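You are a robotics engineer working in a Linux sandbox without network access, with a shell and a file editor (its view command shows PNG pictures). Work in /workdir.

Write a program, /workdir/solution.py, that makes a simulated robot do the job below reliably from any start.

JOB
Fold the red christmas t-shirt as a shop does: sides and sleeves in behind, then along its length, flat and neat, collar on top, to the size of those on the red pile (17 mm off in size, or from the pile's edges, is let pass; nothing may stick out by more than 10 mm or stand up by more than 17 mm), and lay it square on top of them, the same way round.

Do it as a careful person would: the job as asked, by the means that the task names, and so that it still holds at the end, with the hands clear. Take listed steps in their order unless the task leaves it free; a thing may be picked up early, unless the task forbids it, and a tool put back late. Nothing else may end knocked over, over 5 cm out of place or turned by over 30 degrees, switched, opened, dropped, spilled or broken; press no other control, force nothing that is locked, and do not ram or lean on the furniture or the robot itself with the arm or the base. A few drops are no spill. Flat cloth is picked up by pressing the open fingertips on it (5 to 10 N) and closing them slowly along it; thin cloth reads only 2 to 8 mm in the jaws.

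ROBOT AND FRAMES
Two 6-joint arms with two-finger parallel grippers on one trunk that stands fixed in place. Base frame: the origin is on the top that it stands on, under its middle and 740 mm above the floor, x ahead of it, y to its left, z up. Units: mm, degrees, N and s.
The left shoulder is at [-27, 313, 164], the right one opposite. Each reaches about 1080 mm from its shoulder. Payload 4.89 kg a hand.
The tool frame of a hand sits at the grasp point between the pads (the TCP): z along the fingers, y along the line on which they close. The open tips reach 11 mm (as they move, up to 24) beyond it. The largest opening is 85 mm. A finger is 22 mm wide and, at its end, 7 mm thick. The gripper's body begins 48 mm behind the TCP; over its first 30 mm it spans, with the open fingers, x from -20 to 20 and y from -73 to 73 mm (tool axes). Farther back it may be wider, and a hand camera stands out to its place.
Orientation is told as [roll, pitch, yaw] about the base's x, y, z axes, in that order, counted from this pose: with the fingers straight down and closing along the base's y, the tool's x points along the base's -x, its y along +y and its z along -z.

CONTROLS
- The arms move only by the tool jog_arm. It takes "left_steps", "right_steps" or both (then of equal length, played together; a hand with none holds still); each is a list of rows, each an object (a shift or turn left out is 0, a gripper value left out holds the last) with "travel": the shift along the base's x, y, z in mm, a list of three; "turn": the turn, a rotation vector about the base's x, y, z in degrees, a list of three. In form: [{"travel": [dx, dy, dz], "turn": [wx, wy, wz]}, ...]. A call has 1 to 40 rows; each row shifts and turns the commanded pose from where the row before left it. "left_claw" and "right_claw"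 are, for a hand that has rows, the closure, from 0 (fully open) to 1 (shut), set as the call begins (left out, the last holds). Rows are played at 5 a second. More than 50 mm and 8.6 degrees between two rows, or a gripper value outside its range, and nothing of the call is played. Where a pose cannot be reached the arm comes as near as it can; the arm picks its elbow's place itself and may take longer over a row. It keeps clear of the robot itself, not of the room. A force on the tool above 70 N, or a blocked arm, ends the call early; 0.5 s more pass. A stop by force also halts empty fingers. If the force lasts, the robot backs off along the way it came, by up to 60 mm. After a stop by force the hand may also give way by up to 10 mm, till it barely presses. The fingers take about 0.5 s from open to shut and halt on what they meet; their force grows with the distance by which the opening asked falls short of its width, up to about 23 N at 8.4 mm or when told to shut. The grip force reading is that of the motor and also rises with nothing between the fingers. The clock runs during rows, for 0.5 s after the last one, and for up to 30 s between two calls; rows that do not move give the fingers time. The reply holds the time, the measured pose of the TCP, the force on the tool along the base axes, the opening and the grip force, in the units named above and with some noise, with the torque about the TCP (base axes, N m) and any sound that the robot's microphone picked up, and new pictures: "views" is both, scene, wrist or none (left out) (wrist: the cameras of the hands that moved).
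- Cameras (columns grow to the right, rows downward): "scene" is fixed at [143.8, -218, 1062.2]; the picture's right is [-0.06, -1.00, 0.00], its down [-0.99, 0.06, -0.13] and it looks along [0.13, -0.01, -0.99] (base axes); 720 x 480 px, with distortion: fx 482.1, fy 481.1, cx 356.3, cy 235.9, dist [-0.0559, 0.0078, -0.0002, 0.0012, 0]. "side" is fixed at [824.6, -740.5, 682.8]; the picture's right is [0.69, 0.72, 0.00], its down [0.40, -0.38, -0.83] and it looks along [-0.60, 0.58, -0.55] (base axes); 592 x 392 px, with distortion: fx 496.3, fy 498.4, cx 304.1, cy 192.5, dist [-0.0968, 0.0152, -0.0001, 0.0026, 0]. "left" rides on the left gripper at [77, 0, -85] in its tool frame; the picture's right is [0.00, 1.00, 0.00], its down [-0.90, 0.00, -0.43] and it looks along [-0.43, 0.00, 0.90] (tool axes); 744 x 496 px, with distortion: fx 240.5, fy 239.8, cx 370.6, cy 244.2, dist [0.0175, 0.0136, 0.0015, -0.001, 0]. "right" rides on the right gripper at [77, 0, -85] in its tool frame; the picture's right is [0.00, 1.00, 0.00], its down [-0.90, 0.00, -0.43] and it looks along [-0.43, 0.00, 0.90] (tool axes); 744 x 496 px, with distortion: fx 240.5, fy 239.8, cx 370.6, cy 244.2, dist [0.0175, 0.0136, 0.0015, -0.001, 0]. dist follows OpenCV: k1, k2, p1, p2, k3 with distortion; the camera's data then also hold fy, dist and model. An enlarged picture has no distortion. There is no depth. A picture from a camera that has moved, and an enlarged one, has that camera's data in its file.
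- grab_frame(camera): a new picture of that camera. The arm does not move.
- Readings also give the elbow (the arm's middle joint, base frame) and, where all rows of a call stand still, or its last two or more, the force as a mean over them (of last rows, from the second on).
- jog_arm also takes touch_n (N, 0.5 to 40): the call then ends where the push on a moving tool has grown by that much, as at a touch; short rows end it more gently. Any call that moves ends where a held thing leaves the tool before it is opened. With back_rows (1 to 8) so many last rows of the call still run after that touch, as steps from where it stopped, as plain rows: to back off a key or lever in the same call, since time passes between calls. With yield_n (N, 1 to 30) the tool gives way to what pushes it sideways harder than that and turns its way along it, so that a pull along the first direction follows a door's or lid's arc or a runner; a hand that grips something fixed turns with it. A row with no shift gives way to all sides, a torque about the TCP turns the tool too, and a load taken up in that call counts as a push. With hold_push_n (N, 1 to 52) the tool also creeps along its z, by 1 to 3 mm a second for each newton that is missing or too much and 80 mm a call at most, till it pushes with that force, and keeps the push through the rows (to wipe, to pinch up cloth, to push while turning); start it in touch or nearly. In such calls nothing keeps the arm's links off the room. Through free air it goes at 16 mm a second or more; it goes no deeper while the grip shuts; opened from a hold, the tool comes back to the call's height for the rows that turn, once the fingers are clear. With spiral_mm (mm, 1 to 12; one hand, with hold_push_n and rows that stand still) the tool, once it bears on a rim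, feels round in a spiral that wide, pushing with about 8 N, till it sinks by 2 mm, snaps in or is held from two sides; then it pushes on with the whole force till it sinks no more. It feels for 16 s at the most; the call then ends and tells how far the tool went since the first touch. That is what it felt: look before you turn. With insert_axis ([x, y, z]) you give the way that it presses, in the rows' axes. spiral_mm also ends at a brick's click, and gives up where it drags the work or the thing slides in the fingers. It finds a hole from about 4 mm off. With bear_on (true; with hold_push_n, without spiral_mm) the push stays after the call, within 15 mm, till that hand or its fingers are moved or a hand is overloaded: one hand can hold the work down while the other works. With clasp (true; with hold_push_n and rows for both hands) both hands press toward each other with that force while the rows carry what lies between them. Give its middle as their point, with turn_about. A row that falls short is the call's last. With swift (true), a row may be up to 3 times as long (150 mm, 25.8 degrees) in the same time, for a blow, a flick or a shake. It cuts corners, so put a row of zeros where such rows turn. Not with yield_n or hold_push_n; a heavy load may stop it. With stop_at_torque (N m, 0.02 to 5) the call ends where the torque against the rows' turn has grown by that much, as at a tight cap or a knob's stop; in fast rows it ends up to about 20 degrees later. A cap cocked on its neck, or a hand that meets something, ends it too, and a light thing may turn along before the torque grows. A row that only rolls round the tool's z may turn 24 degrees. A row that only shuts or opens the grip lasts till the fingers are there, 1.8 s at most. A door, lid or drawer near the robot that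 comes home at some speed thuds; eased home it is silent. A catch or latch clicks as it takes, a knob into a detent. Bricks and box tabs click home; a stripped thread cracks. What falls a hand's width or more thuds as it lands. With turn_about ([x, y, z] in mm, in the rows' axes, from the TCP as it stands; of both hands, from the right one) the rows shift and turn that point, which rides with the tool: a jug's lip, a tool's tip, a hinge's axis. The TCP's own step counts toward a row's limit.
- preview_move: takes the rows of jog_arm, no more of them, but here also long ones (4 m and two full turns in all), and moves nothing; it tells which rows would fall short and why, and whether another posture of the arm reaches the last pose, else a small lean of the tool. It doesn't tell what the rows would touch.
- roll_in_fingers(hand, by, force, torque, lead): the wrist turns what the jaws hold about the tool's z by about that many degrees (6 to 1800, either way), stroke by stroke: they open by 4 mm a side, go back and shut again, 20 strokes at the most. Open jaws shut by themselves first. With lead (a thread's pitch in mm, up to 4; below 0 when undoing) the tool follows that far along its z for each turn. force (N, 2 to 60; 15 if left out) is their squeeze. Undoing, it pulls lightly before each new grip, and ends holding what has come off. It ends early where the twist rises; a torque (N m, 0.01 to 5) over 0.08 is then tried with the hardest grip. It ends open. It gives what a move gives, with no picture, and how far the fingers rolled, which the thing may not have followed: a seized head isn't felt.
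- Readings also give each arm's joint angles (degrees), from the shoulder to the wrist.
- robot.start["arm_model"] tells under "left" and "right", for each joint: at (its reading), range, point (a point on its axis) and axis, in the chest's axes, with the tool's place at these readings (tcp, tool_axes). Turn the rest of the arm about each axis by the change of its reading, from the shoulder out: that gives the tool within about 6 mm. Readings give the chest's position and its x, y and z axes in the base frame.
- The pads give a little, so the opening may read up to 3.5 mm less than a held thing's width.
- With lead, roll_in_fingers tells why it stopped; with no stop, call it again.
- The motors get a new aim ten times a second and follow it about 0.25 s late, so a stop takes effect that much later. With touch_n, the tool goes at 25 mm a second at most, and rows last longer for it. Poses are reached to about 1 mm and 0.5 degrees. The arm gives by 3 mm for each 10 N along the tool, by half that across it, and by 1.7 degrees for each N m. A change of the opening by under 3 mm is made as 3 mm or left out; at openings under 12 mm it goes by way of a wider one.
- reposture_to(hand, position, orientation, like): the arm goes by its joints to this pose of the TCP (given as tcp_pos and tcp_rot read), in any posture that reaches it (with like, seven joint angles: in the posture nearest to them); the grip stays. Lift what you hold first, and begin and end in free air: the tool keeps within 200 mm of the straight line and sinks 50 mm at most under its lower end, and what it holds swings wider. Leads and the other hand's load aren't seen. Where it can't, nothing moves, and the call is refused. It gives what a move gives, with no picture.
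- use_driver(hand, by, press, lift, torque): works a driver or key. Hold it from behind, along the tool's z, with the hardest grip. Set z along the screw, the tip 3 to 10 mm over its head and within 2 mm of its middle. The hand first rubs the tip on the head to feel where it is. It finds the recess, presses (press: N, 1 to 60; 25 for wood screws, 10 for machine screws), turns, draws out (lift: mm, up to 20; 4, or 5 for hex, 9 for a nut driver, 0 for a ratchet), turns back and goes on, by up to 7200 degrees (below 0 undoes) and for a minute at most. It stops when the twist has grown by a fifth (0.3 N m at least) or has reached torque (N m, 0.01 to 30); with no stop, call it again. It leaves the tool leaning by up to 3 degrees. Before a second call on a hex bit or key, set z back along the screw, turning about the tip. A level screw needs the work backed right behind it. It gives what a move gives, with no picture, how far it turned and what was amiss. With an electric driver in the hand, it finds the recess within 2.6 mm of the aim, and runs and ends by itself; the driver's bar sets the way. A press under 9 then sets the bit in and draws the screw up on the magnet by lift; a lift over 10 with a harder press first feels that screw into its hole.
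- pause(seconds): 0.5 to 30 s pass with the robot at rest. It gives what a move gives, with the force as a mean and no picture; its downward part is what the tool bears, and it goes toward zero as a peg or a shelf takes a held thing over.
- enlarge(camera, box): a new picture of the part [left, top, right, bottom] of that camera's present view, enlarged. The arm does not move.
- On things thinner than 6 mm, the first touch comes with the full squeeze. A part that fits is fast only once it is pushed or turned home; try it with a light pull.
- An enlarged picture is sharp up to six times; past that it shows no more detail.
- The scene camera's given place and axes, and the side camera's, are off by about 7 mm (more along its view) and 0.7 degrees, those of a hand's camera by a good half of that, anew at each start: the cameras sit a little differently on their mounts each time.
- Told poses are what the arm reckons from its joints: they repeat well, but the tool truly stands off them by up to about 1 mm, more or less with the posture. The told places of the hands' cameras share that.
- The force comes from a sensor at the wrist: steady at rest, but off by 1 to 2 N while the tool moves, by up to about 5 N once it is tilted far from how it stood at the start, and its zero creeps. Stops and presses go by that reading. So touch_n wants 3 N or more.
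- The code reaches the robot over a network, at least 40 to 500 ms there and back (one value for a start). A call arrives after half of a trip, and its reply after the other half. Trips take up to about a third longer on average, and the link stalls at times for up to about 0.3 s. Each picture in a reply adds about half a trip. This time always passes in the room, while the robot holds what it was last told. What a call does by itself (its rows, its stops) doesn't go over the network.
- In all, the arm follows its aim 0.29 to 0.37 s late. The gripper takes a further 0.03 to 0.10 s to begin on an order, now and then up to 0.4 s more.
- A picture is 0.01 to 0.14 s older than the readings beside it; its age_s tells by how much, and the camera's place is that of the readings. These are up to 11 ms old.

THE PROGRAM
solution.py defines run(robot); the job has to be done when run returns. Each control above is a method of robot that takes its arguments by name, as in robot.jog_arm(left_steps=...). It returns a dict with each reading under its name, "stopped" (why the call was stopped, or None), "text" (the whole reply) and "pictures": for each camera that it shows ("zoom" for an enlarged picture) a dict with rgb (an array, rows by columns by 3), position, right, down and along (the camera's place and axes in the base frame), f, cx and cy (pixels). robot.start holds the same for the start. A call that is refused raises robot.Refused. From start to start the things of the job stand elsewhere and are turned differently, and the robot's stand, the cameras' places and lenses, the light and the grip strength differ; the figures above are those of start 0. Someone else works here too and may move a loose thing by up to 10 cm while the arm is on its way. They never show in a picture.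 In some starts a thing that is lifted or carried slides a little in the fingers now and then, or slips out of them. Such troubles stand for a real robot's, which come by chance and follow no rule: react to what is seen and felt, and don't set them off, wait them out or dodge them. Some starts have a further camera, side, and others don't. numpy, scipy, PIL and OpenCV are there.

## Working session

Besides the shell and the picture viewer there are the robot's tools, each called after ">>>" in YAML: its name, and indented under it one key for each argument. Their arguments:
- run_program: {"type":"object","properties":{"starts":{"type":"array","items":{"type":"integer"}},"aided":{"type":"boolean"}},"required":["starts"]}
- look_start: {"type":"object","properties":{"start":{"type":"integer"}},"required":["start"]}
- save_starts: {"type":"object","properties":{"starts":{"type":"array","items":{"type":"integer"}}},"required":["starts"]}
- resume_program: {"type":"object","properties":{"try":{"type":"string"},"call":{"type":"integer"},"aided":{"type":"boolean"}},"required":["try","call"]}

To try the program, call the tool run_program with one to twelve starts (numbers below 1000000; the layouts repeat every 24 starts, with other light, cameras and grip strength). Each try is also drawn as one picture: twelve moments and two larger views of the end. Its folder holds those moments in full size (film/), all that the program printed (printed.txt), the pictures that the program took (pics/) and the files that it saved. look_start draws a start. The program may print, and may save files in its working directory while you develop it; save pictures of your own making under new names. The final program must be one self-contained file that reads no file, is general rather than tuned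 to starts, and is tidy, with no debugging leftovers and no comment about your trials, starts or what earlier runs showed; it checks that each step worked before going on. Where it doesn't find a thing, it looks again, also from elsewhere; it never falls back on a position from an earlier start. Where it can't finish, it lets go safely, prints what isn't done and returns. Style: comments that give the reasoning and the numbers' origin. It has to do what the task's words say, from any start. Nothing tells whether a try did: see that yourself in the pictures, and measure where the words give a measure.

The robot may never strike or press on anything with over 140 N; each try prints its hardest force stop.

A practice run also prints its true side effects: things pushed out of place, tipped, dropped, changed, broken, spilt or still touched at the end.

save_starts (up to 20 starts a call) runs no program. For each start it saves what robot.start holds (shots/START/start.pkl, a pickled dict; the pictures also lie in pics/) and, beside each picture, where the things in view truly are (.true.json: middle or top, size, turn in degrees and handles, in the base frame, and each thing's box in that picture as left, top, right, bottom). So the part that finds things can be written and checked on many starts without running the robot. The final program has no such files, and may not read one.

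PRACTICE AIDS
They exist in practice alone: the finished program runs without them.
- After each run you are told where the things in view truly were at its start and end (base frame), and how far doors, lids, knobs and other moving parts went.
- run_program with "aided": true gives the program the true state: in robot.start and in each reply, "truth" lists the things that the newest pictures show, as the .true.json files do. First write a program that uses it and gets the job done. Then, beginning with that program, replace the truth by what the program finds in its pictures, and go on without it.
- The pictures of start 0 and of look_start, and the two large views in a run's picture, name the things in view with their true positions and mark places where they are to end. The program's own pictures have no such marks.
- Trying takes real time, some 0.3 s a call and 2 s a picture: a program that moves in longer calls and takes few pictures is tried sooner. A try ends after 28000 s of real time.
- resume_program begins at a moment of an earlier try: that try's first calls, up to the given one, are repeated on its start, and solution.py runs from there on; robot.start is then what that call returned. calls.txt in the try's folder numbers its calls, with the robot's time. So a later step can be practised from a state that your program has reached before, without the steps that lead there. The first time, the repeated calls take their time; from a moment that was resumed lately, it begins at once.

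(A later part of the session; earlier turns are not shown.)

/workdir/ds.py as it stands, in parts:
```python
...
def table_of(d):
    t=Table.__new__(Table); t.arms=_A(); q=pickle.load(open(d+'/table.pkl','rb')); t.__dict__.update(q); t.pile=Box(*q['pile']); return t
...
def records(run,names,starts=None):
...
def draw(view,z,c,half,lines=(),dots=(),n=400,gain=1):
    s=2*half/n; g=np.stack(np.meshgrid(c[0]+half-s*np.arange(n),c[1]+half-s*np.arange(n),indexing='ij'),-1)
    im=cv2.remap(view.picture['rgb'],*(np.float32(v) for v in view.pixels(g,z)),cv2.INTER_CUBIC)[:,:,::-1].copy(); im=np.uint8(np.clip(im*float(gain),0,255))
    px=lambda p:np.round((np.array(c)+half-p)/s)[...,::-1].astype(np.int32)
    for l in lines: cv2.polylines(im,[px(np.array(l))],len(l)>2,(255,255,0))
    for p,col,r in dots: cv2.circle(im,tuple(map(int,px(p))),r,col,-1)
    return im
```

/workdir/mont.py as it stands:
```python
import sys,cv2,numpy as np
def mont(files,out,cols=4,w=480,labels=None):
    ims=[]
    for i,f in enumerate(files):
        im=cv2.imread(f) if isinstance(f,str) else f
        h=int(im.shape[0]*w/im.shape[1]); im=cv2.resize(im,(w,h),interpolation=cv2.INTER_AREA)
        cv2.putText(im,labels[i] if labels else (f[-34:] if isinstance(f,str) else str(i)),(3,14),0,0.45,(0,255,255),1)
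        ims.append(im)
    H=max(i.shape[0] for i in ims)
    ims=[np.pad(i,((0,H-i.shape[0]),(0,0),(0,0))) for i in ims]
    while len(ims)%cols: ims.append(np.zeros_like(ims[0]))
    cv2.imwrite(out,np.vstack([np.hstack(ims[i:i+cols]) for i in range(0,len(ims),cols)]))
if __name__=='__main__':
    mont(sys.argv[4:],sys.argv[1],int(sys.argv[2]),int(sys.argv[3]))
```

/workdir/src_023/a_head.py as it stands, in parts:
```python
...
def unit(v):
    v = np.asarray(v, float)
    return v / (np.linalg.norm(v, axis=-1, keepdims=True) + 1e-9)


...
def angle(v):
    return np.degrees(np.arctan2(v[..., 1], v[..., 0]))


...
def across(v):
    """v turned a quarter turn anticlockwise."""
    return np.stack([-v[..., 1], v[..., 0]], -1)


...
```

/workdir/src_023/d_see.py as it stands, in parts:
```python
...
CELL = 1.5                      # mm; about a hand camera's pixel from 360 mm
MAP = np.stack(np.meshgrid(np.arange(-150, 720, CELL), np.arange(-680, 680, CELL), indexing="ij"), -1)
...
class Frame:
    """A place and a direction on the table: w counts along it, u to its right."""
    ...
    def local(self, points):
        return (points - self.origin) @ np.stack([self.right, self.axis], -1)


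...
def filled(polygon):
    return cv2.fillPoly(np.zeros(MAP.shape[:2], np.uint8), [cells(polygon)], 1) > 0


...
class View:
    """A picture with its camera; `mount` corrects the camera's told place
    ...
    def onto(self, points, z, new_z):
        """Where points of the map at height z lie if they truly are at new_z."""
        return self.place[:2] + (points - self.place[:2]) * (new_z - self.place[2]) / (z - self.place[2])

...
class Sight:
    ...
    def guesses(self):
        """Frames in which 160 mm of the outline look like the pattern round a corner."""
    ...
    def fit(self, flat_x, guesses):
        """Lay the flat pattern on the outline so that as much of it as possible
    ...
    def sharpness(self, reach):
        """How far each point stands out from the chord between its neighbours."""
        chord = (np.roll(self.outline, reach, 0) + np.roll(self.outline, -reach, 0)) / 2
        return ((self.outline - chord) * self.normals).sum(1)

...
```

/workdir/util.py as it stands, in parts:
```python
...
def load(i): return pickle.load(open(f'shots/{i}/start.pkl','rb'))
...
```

View /workdir/v/m.png

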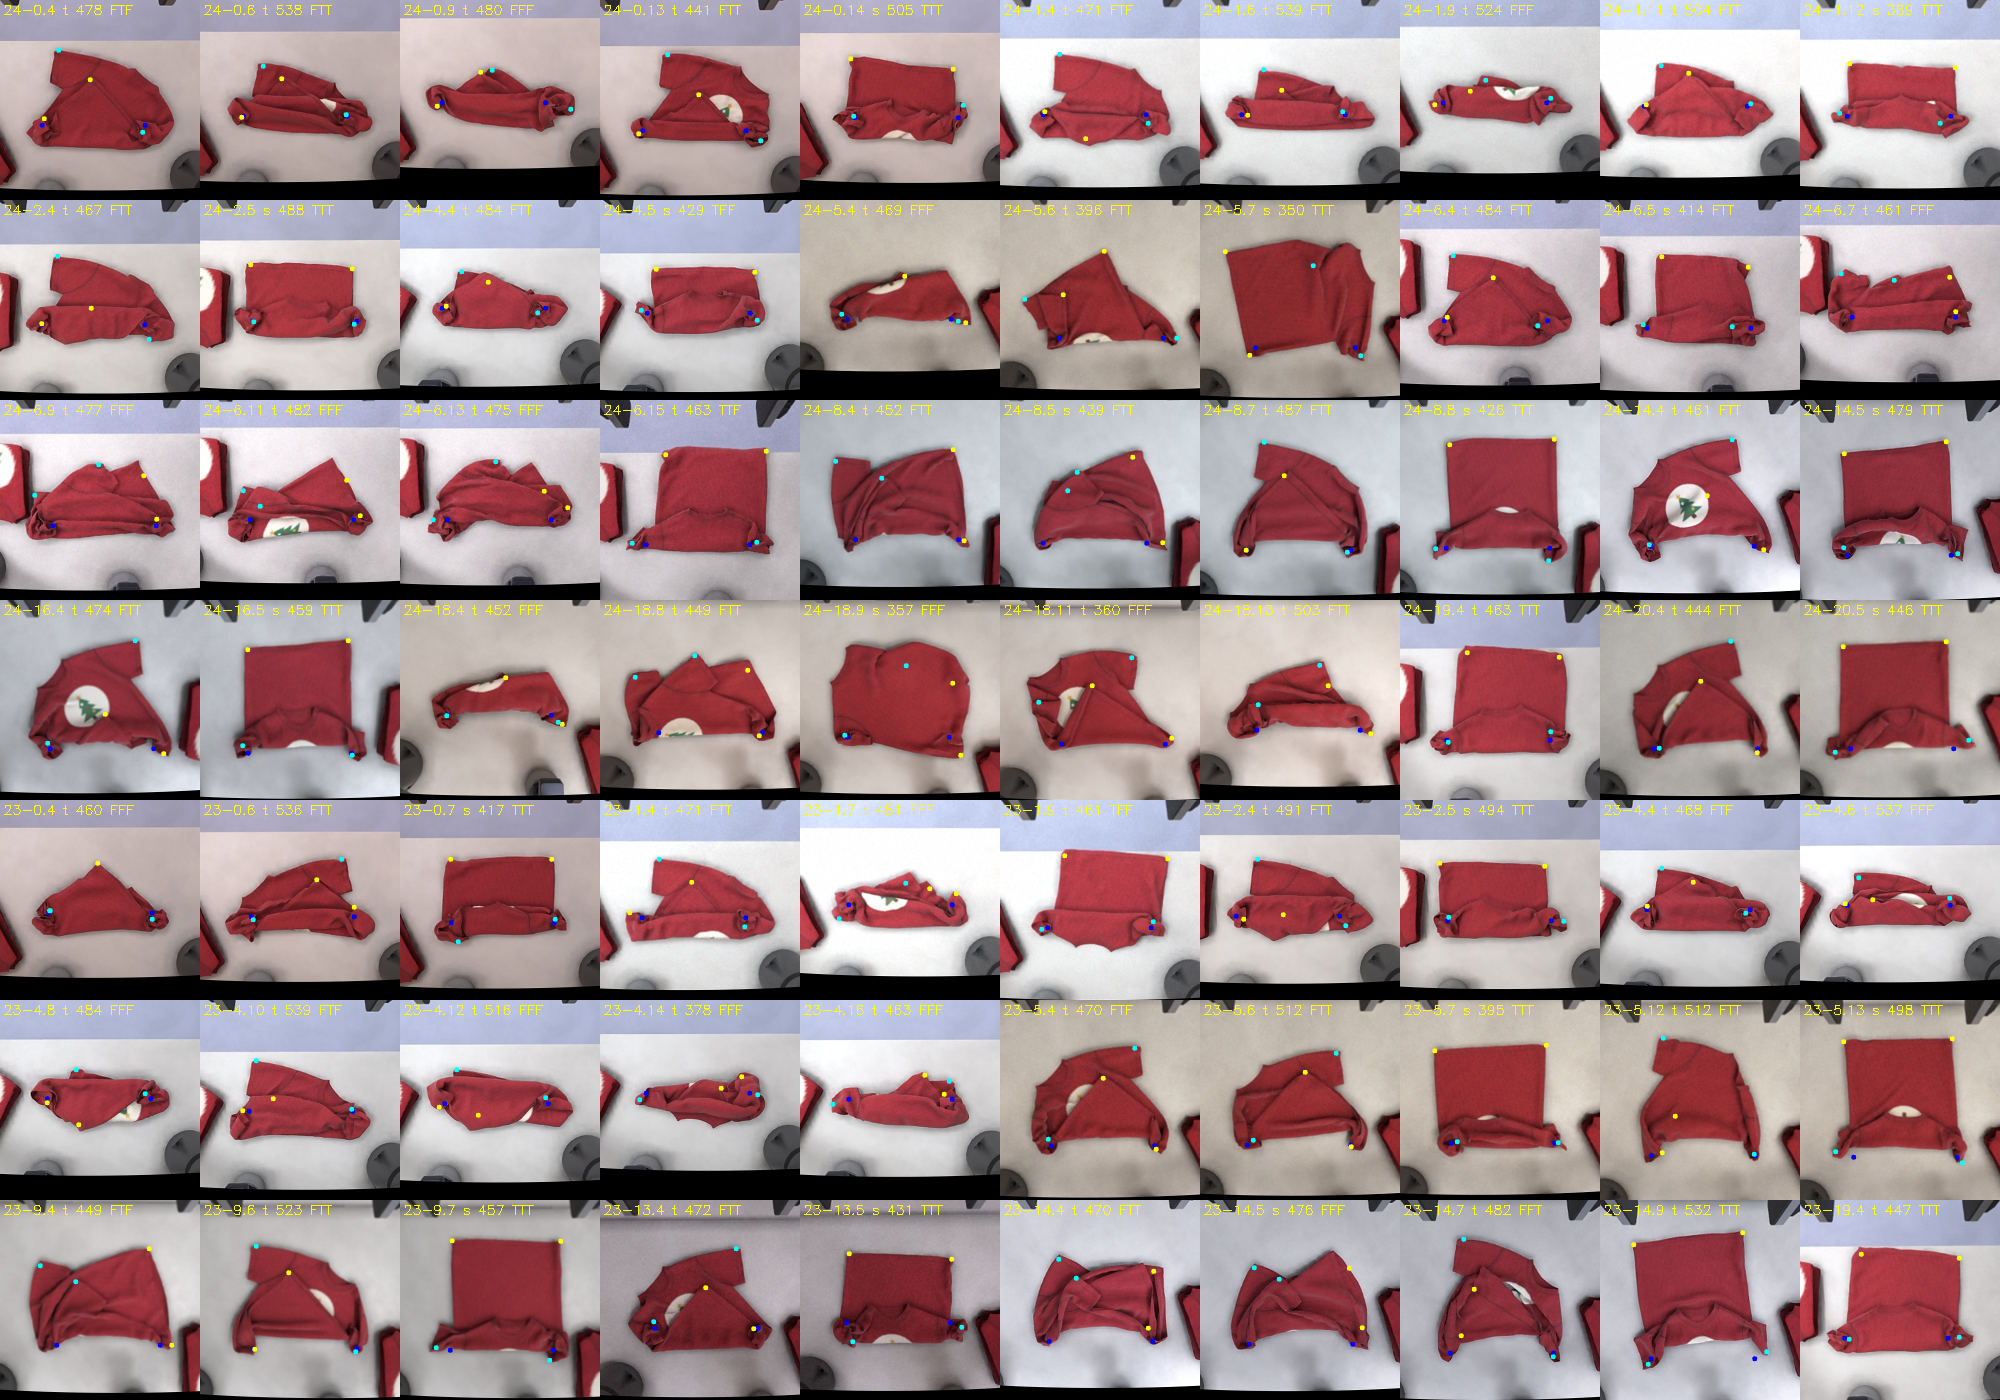

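```bash
cd /workdir && cat > t20.py <<'E'
from ds import *
ims=[];L=[]
for d in sorted(glob.glob('runs/02[34]_start*')):
    fs=sorted(glob.glob(d+'/w*_lift?.pkl'))[:2]
    if not fs: continue
    t=table_of(d); out=[]
    for h,f in enumerate(fs):
        p,poses=pickle.load(open(f,'rb')); v=View(p,t.mounts[h]); c=poses[:,:2].mean(0)
        ax=unit(across(poses[0,:2]-poses[1,:2])); ax*=np.sign(ax[1]*t.side); fr=Frame(c,ax)
        corners=np.r_[v.onto(t.pile.corners(8),t.top,0),t.pile.corners(14)]; pile=filled(cv2.convexHull(np.float32(corners))[:,0])
        red=v.red(0)&~pile; u,w=fr.local(MAP[red]).T; ok=np.abs(u)<140
        out.append([int(((w*s>60)&(w*s<240)&ok).sum()*CELL**2) for s in (1,-1)])
        ims.append(draw(v,0,c,300,lines=[fr(np.array([-140,140,140,-140]),s*np.array([60,60,240,240])) for s in (1,-1)])); L.append(d[6:].replace('_start','-')+str(out[-1]))
mont(ims,'v/m.png',8,250,L)
E
python3 t20.py
cat > t21.py <<'E'
from ds import *
for r in records('024',['shirt'],[6]):
    if r['n']!=5: continue
    s=r['sight']; s.fit((r['flat'],r['table'].end),s.guesses()); line=s.outline; count=len(line); sharp=s.sharpness(8)
    corners = np.flatnonzero((sharp == ndimage.maximum_filter1d(sharp, 13, mode="wrap")) & (sharp > 7)); print(line[corners].round(),sharp[corners].round())
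    for i,j in itertools.permutations(corners,2):
        frame = Frame(line[i], across(line[j] - line[i]))
        bow = np.abs(frame.local(line[np.arange(i, i + (j - i) % count) % count])[:, 1]).max()
        sides = np.array([frame.local(line[k % count]) for k in (i - np.arange(8, 26), j + np.arange(8, 26))])
        slant = np.abs(angle(sides[:, -1] - sides[:, 0]) - 90).max(); width = np.diff(sides[..., 0].mean(1))[0]
        if bow<60 and width>200: print(line[i].round(),line[j].round(),bow,slant,width)
E
python3 t21.py
```

```text
[[ 135. -103.]
 [ 199. -135.]
 [ 361.  -91.]
 [ 394.  175.]
 [ 190.  240.]] [20. 21. 21. 19. 20.]
[ 135. -103.] [361. -91.] 34.52002343241603 16.619195208486076 247.125180237206
[ 199. -135.] [361. -91.] 24.765907804628945 28.49265306762581 247.90791227393703
[361. -91.] [394. 175.] 20.668553197622177 20.187142791198298 268.95515259561046
[394. 175.] [190. 240.] 48.13678171633487 16.45314355274104 256.1505648376516
[190. 240.] [ 135. -103.] 29.684963222035297 25.555683165183453 317.3586668248311
```

View /workdir/v/m.png

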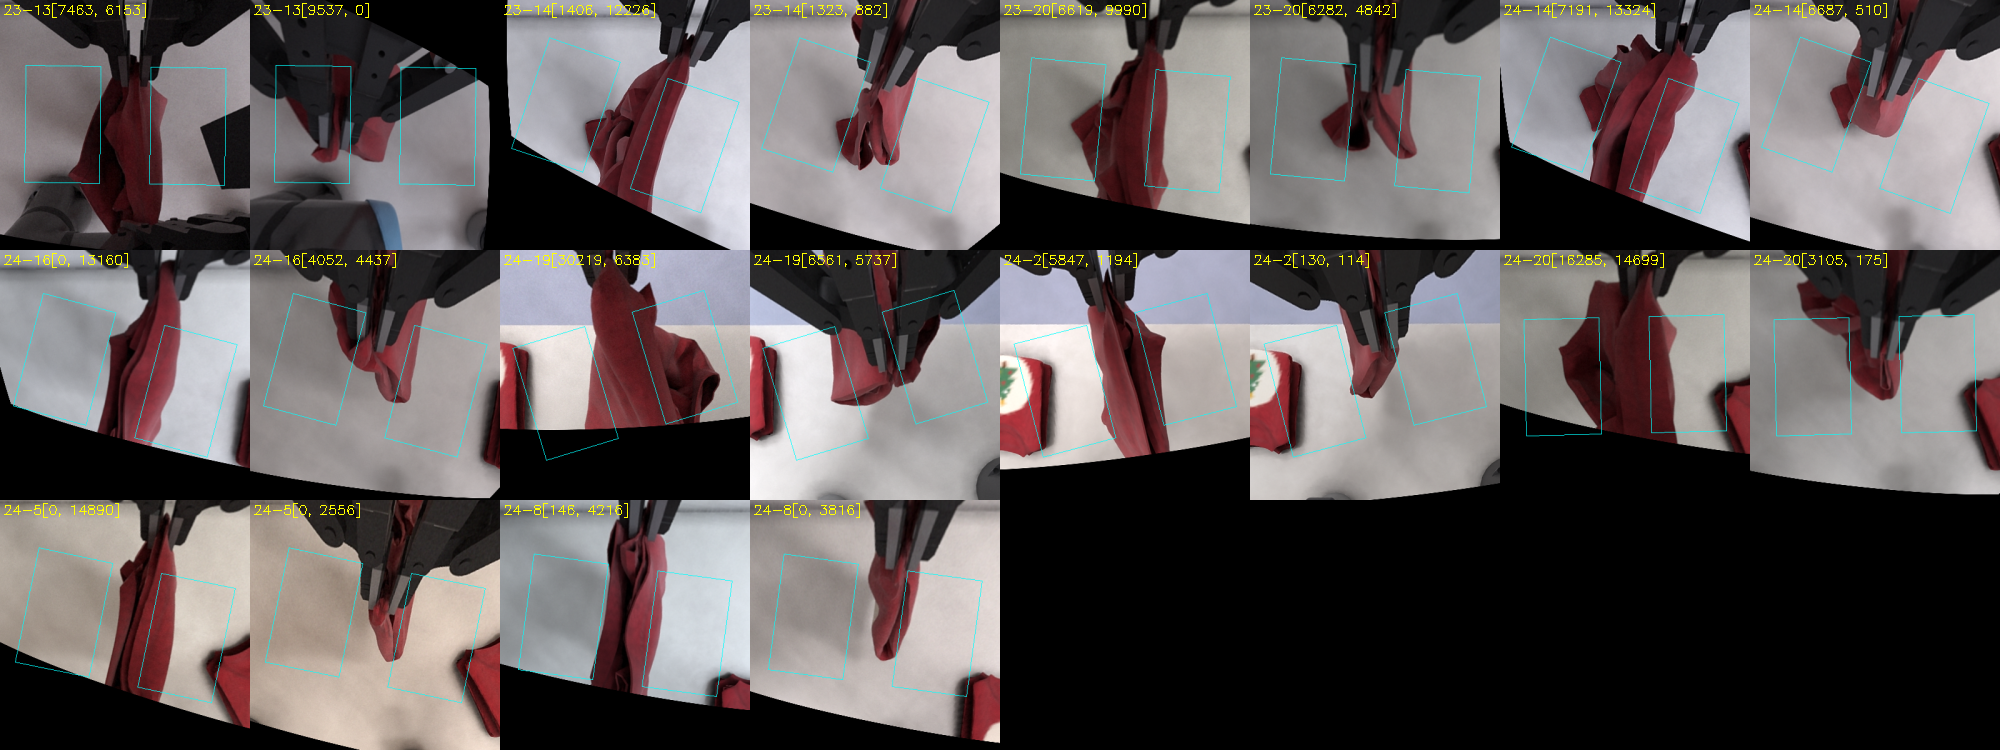

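```bash
cd /workdir; wc -l src/*.py; cat src/a_head.py src/b_arm.py
```

```text
   46 src/a_head.py
  203 src/b_arm.py
  269 src/c_move.py
  312 src/d_see.py
   56 src/dev.py
  169 src/e_table.py
  280 src/f_spread.py
  345 src/g_fold.py
   33 src/h_job.py
    5 src/par.py
    7 src/z_dev.py
 1725 total
import contextlib
import itertools
from collections import namedtuple

import cv2
import numpy as np
from scipy import ndimage, optimize, spatial, stats
from scipy.spatial.transform import Rotation

HANDS = ("left", "right")
UP = np.array([0.0, 0.0, 1.0])


class Trouble(Exception):
    """A step did not work; the caller looks again and decides anew."""


class Missed(Trouble):
    """The fingers caught no cloth and have left it as it lay."""


def unit(v):
    v = np.asarray(v, float)
    return v / (np.linalg.norm(v, axis=-1, keepdims=True) + 1e-9)


def heading(degrees):
    return np.stack([np.cos(np.radians(degrees)), np.sin(np.radians(degrees))], -1)


def angle(v):
    return np.degrees(np.arctan2(v[..., 1], v[..., 0]))


def wrap(degrees):
    return (degrees + 180) % 360 - 180


def across(v):
    """v turned a quarter turn anticlockwise."""
    return np.stack([-v[..., 1], v[..., 0]], -1)


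def length(v):
    return np.linalg.norm(v, axis=-1)


# ---------------------------------------------------------------------------
# The arms' shape. A hand's pose is six numbers: the place of the shut
# fingertips, the yaw, and the lean (degrees towards x and y) of the wrist.
# ---------------------------------------------------------------------------

TIP = 24.0                      # shut fingertips beyond the TCP (data sheet)
BASES = np.array([[60.0, 420.0, 0.0], [60.0, -420.0, 0.0]])
# Link lengths as robot.start["arm_model"] gives them.
SHOULDER_Z, UPPER_ARM, FOREARM, WRIST_OFFSET, WRIST_LINK, TOOL_LINK = 164, 425, 392.2, 133.3, 100, 242


def tool_axes(pose):
    yaw, lean = np.radians(pose[..., 3]), np.radians(pose[..., 4:6])
    tilt = length(lean)[..., None] + 1e-9
    k = np.concatenate([across(lean), 0 * tilt], -1) / tilt

    def tilted(x, y):
        v = np.stack([x, y, 0 * x], -1)
        along = (k * v).sum(-1, keepdims=True)
        return v * np.cos(tilt) + np.cross(k, v) * np.sin(tilt) + k * along * (1 - np.cos(tilt))

    x, y = tilted(-np.cos(yaw), -np.sin(yaw)), tilted(-np.sin(yaw), np.cos(yaw))
    return x, y, np.cross(x, y)


def tcp_frame(pose):
    """The TCP's place, and its turn counted from the fingers-down pose."""
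    x, y, z = tool_axes(pose)
    return pose[..., :3] - TIP * z, Rotation.from_matrix(np.stack([-x, y, -z], -1))


# Each link is a row of balls: (name, radius, count). The radii are those at
# which preview_move begins to report that the arm would meet the robot.
LINKS = [("shoulder", 90, 2), ("upper", 70, 8), ("elbow", 55, 3), ("forearm", 48, 9),
         ("wrist1", 44, 4), ("wrist2", 44, 3), ("wrist3", 44, 3), ("body", 38, 2),
         ("knuckles", 15, 5), ("finger", 11, 3), ("finger", 11, 3), ("camera", 15, 2),
         ("load", 0, 3)]
BALL_LINK = np.array([name for name, _, n in LINKS for _ in range(n)])
BALL_RADIUS = np.array([float(r) for _, r, n in LINKS for _ in range(n)])
# The robot's fixed parts: both bases, and the foot, bracket and pole between them.
STAND = [((60, 420, 20), (60, 420, 175), 100, 3), ((60, -420, 20), (60, -420, 175), 100, 3),
         ((0, 0, 10), (0, 0, 50), 55, 2), ((-80, 0, 78), (25, 0, 78), 28, 4),
         ((-8, 0, 80), (-200, 0, 790), 38, 18)]
STAND_BALLS = np.concatenate([np.linspace(a, b, n) for a, b, _, n in STAND])
STAND_RADIUS = np.array([float(r) for _, _, r, n in STAND for _ in range(n)])


def arm_shape(hand, pose, gap):
    """The arm's balls, and how far (about mm) its joints are from their ends."""
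    x, y, z = tool_axes(pose)
    side = (-1, 1)[hand]
    tcp = pose[..., :3] - TIP * z
    wrist3 = tcp - TOOL_LINK * z
    out = (wrist3 - BASES[hand])[..., :2]
    swing = angle(out) - side * np.degrees(np.arcsin(np.minimum(WRIST_OFFSET / length(out), 1)))
    ahead = np.concatenate([heading(swing), 0 * swing[..., None]], -1)
    inward = side * np.cross(UP, ahead)
    link = unit(side * np.cross(z, inward))
    wrist2 = wrist3 - WRIST_LINK * link
    shoulder = BASES[hand] + SHOULDER_Z * UP + 0 * tcp
    far, high = ((wrist2 - shoulder) * ahead).sum(-1), (wrist2 - shoulder)[..., 2]
    reach = np.hypot(far, high)
    rise = np.arctan2(high, far) + np.arccos(np.clip(
        (UPPER_ARM ** 2 + reach ** 2 - FOREARM ** 2) / (2 * UPPER_ARM * reach), -1, 1))
    elbow = shoulder + UPPER_ARM * (np.cos(rise)[..., None] * ahead + np.sin(rise)[..., None] * UP)
    wrist1 = wrist2 - WRIST_OFFSET * inward
    roll = np.degrees(np.arctan2(-(y * link).sum(-1), -(x * link).sum(-1)))
    roll = pose[..., 3] - swing + wrap(roll - pose[..., 3] + swing)
    knuckle, finger, end = (42 + 18 * gap / 85) * y, (gap / 2 + 6) * y, (12 - 12 * gap / 85) * z
    ends = [(shoulder + 70 * inward, shoulder + 142 * inward),
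            (shoulder + 138 * inward, elbow + 138 * inward),
            (elbow + 150 * inward, elbow + 7 * inward), (elbow + 7 * inward, wrist1 + 7 * inward),
            (wrist1 - 10 * inward, wrist2), (wrist2 - 20 * link, wrist3 - 30 * link),
            (wrist3 - 15 * z, tcp - 165 * z), (tcp - 130 * z, tcp - 95 * z),
            (tcp - 63 * z - knuckle, tcp - 63 * z + knuckle),
            (tcp - 35 * z + finger, tcp + end + finger), (tcp - 35 * z - finger, tcp + end - finger),
            (tcp + 80 * x - 92 * z, tcp + 50 * x - 110 * z), (pose[..., :3] - 40 * UP, pose[..., :3] - 140 * UP)]
    balls = np.concatenate([np.linspace(a, b, n, axis=-2) for (a, b), (_, _, n) in zip(ends, LINKS)], -2)
    # A nearly straight elbow is slow, and the last joint ends at 175 degrees.
    slack = np.stack([810 - reach, reach - 130, 2 * (172 - np.abs(roll)), 2 * (165 - np.abs(swing))], -1)
    return balls, slack


def least_distances(loaded):
    """For each ball of the arms, how near each ball of the robot may come.
    The load is the folded shirt that hangs under a hand."""
    n = len(BALL_RADIUS)
    least = np.tile(BALL_RADIUS, 2)[:, None] + np.r_[BALL_RADIUS, BALL_RADIUS, STAND_RADIUS]
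    root, load = np.isin(BALL_LINK, ("shoulder", "upper")), BALL_LINK == "load"
    arm = root | np.isin(BALL_LINK, ("elbow", "forearm"))
    hand = ~arm & ~load & (BALL_LINK != "wrist1")
    tested = np.zeros(least.shape, bool)
    tested[:n, n:2 * n] = np.outer(~load, ~load) | loaded * (np.outer(load, root) | np.outer(root, load))
    for k in (0, n):
        tested[k:k + n, k:k + n] = np.outer(hand | loaded * load, root)
        tested[k:k + n, 2 * n:] = (~root & ~load)[:, None]
    # Two arms that move together lag unequally; the long links sweep widest.
    least[:n, n:2 * n] += 10 + 25 * np.logical_or.outer(*[arm & ~root] * 2)
    least[np.tile(load, 2)] -= 12   # cloth needs none of the margin that the robot keeps
    return np.where(tested, least, -1e3)


LEAST = least_distances(False), least_distances(True)
MAY_TOUCH = np.tile(np.isin(BALL_LINK, ("finger", "load")), 2)


def crowding(poses, gaps, walls, loaded, margin):
    """For pairs of poses [n, 2, 6]: a penalty for links that come nearer than
    the margin to anything, its slope by each pose, and each pair's least room."""
    nudged = poses[None] + 0.1 * np.r_[np.zeros((1, 6)), np.eye(6)][:, None, None]
    shapes = [arm_shape(h, nudged[:, :, h], gaps[h]) for h in (0, 1)]
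    balls = np.concatenate([s[0][0] for s in shapes], 1)
    count, n = balls.shape[:2]
    others = np.concatenate([balls, np.broadcast_to(STAND_BALLS, (count,) + STAND_BALLS.shape)], 1)
    square = ((balls ** 2).sum(-1)[:, :, None] + (others ** 2).sum(-1)[:, None]
              - 2 * balls @ others.transpose(0, 2, 1))
    s, i, j = np.nonzero(square < np.maximum(LEAST[loaded] + margin, 0) ** 2 - 1e-3)
    apart = balls[s, i] - others[s, j]
    depth = LEAST[loaded][i, j] + margin - length(apart)
    push = np.zeros(others.shape)
    np.add.at(push, (s, i), -2 * depth[:, None] * unit(apart))
    np.add.at(push, (s, j), 2 * depth[:, None] * unit(apart))
    push, penalty, worst = push[:, :n], (depth ** 2).sum(), np.zeros(count)
    np.maximum.at(worst, s, depth)
    radius = np.tile(BALL_RADIUS, 2)
    for normal, offset in walls + [(-UP, 0.0)]:
        depth = np.maximum(balls @ normal + radius + margin - offset, 0)
        if normal[2]:
            depth[:, MAY_TOUCH] = 0
        push += 2 * depth[..., None] * normal
        penalty, worst = penalty + (depth ** 2).sum(), np.maximum(worst, depth.max(1))
    slope = np.zeros(poses.shape)
    for h, (moved, slack) in enumerate(shapes):
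        depth = np.maximum(margin - slack[0], 0)
        penalty, worst = penalty + (depth ** 2).sum(), np.maximum(worst, depth.max(1))
        slope[:, h] = 10 * (np.einsum("ksbx,sbx->sk", moved[1:] - moved[0], push[:, h * n // 2:(h + 1) * n // 2])
                            - np.einsum("ksb,sb->sk", slack[1:] - slack[0], 2 * depth))
    return penalty, slope, margin - worst


# How far a waypoint may give to make room, at the same cost each: mm in x, y,
# z, then degrees of yaw, of lean across and of lean along the closing line.
PINCHING = (0, 0, 0, 5, 12, 3)
HOLDING = (0, 0, 0, 5, 15, 15)
ALOFT = (0, 0, 0, 12, 30, 30)
VIEWING = (25, 25, 15, 15, 5, 5)
PASSING = (100, 100, 30, 60, 30, 30)
IDLE = (150, 150, 80, 90, 30, 30)


def at(place, z, yaw, lean=(0, 0), give=HOLDING):
    """A waypoint: a pose, followed by how far it may give."""
    return np.r_[place[0], place[1], z, yaw, lean, give].astype(float)


def make_room(way, gaps, walls, loaded=False, margin=14.0, behind=False):
    """Bend waypoints [n, 2, 12] as little as needed for the whole way to be
    free. Gives the poses, the cost of the bending and the least room."""
    wish, count = way[..., :6], len(way)
    basis = np.einsum("nhk,kl->nhkl", way[..., 6:], np.eye(6))
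    basis[..., 4, 4:] = way[..., 10:11] * heading(wish[..., 3])
    basis[..., 5, 4:] = way[..., 11:12] * heading(wish[..., 3] + 90)
    step = np.diff(wish, axis=0)
    travel = length(step[..., :3]) + 2 * length(step[..., 3:])
    along = np.concatenate([[0]] + [k + np.arange(1, m + 1) / m for k, m in
                                    enumerate(np.ceil(travel.max(1) / 70 + 0.1))])
    blend = np.maximum(1 - np.abs(along[:, None] - np.arange(count)), 0)
    # A change of 10 degrees in 100 mm costs as much as one unit of give.
    stiff = np.r_[0, 0, 0, 0.3, 1, 1] / (travel[..., None] + 10)

    def bent(x):
        return np.einsum("nhk,nhkl->nhl", x.reshape(count, 2, 6), basis)

    def cost(x):
        bend = bent(x)
        penalty, slope, _ = crowding(np.einsum("sn,nhk->shk", blend, wish + bend), gaps, walls, loaded, margin)
        slope = np.einsum("sn,shk->nhk", blend, slope) / 4
        change = np.diff(bend, axis=0)
        slope[1:] += 2 * stiff * change
        slope[:-1] -= 2 * stiff * change
        return (x @ x + penalty / 4 + (stiff * change ** 2).sum(),
                2 * x + np.einsum("nhl,nhkl->nhk", slope, basis).ravel())

    # Close to its own base an arm has to lean outwards, so the search starts there;
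    # with a load, also towards the other arm, which swings the shoulder out of its way.
    # Or the arm reaches round behind its base, and leaves the front to the other.
    out = wish[..., :2] - BASES[:, :2]
    lean = unit(out + (100, 0) - loaded * BASES[:, :2]) * np.maximum(300 + 50 * loaded - length(out), 0)[..., None] / 5
    if behind:
        close = np.clip((230 - length(out)) / 100, 0, 1)[..., None]
        lean += close * (np.sign(BASES[:, :2]) * (-22, -12) - lean) + close[:, ::-1] * (45, 0)
    first = np.zeros(wish.shape)
    first[..., 4:] = np.einsum("nhkl,nhl->nhk", basis[..., 4:, 4:], lean) / np.maximum(way[..., 10:], 15) ** 2
    first = first.ravel() if loaded else min(first.ravel(), 0 * first.ravel(), key=lambda x: cost(x)[0])
    best = optimize.minimize(cost, first, jac=True, method="L-BFGS-B",
                             options={"maxiter": 90, "ftol": 1e-4})
    poses = wish + bent(best.x)
    room = crowding(np.einsum("sn,nhk->shk", blend, poses), gaps, walls, loaded, margin)[2]
    if not way[0, :, 6:].any():     # from a tight place, any way that is no tighter will do
        room = room - min(room[0] - 1, 0)
    return poses, best.fun, room.min()
```

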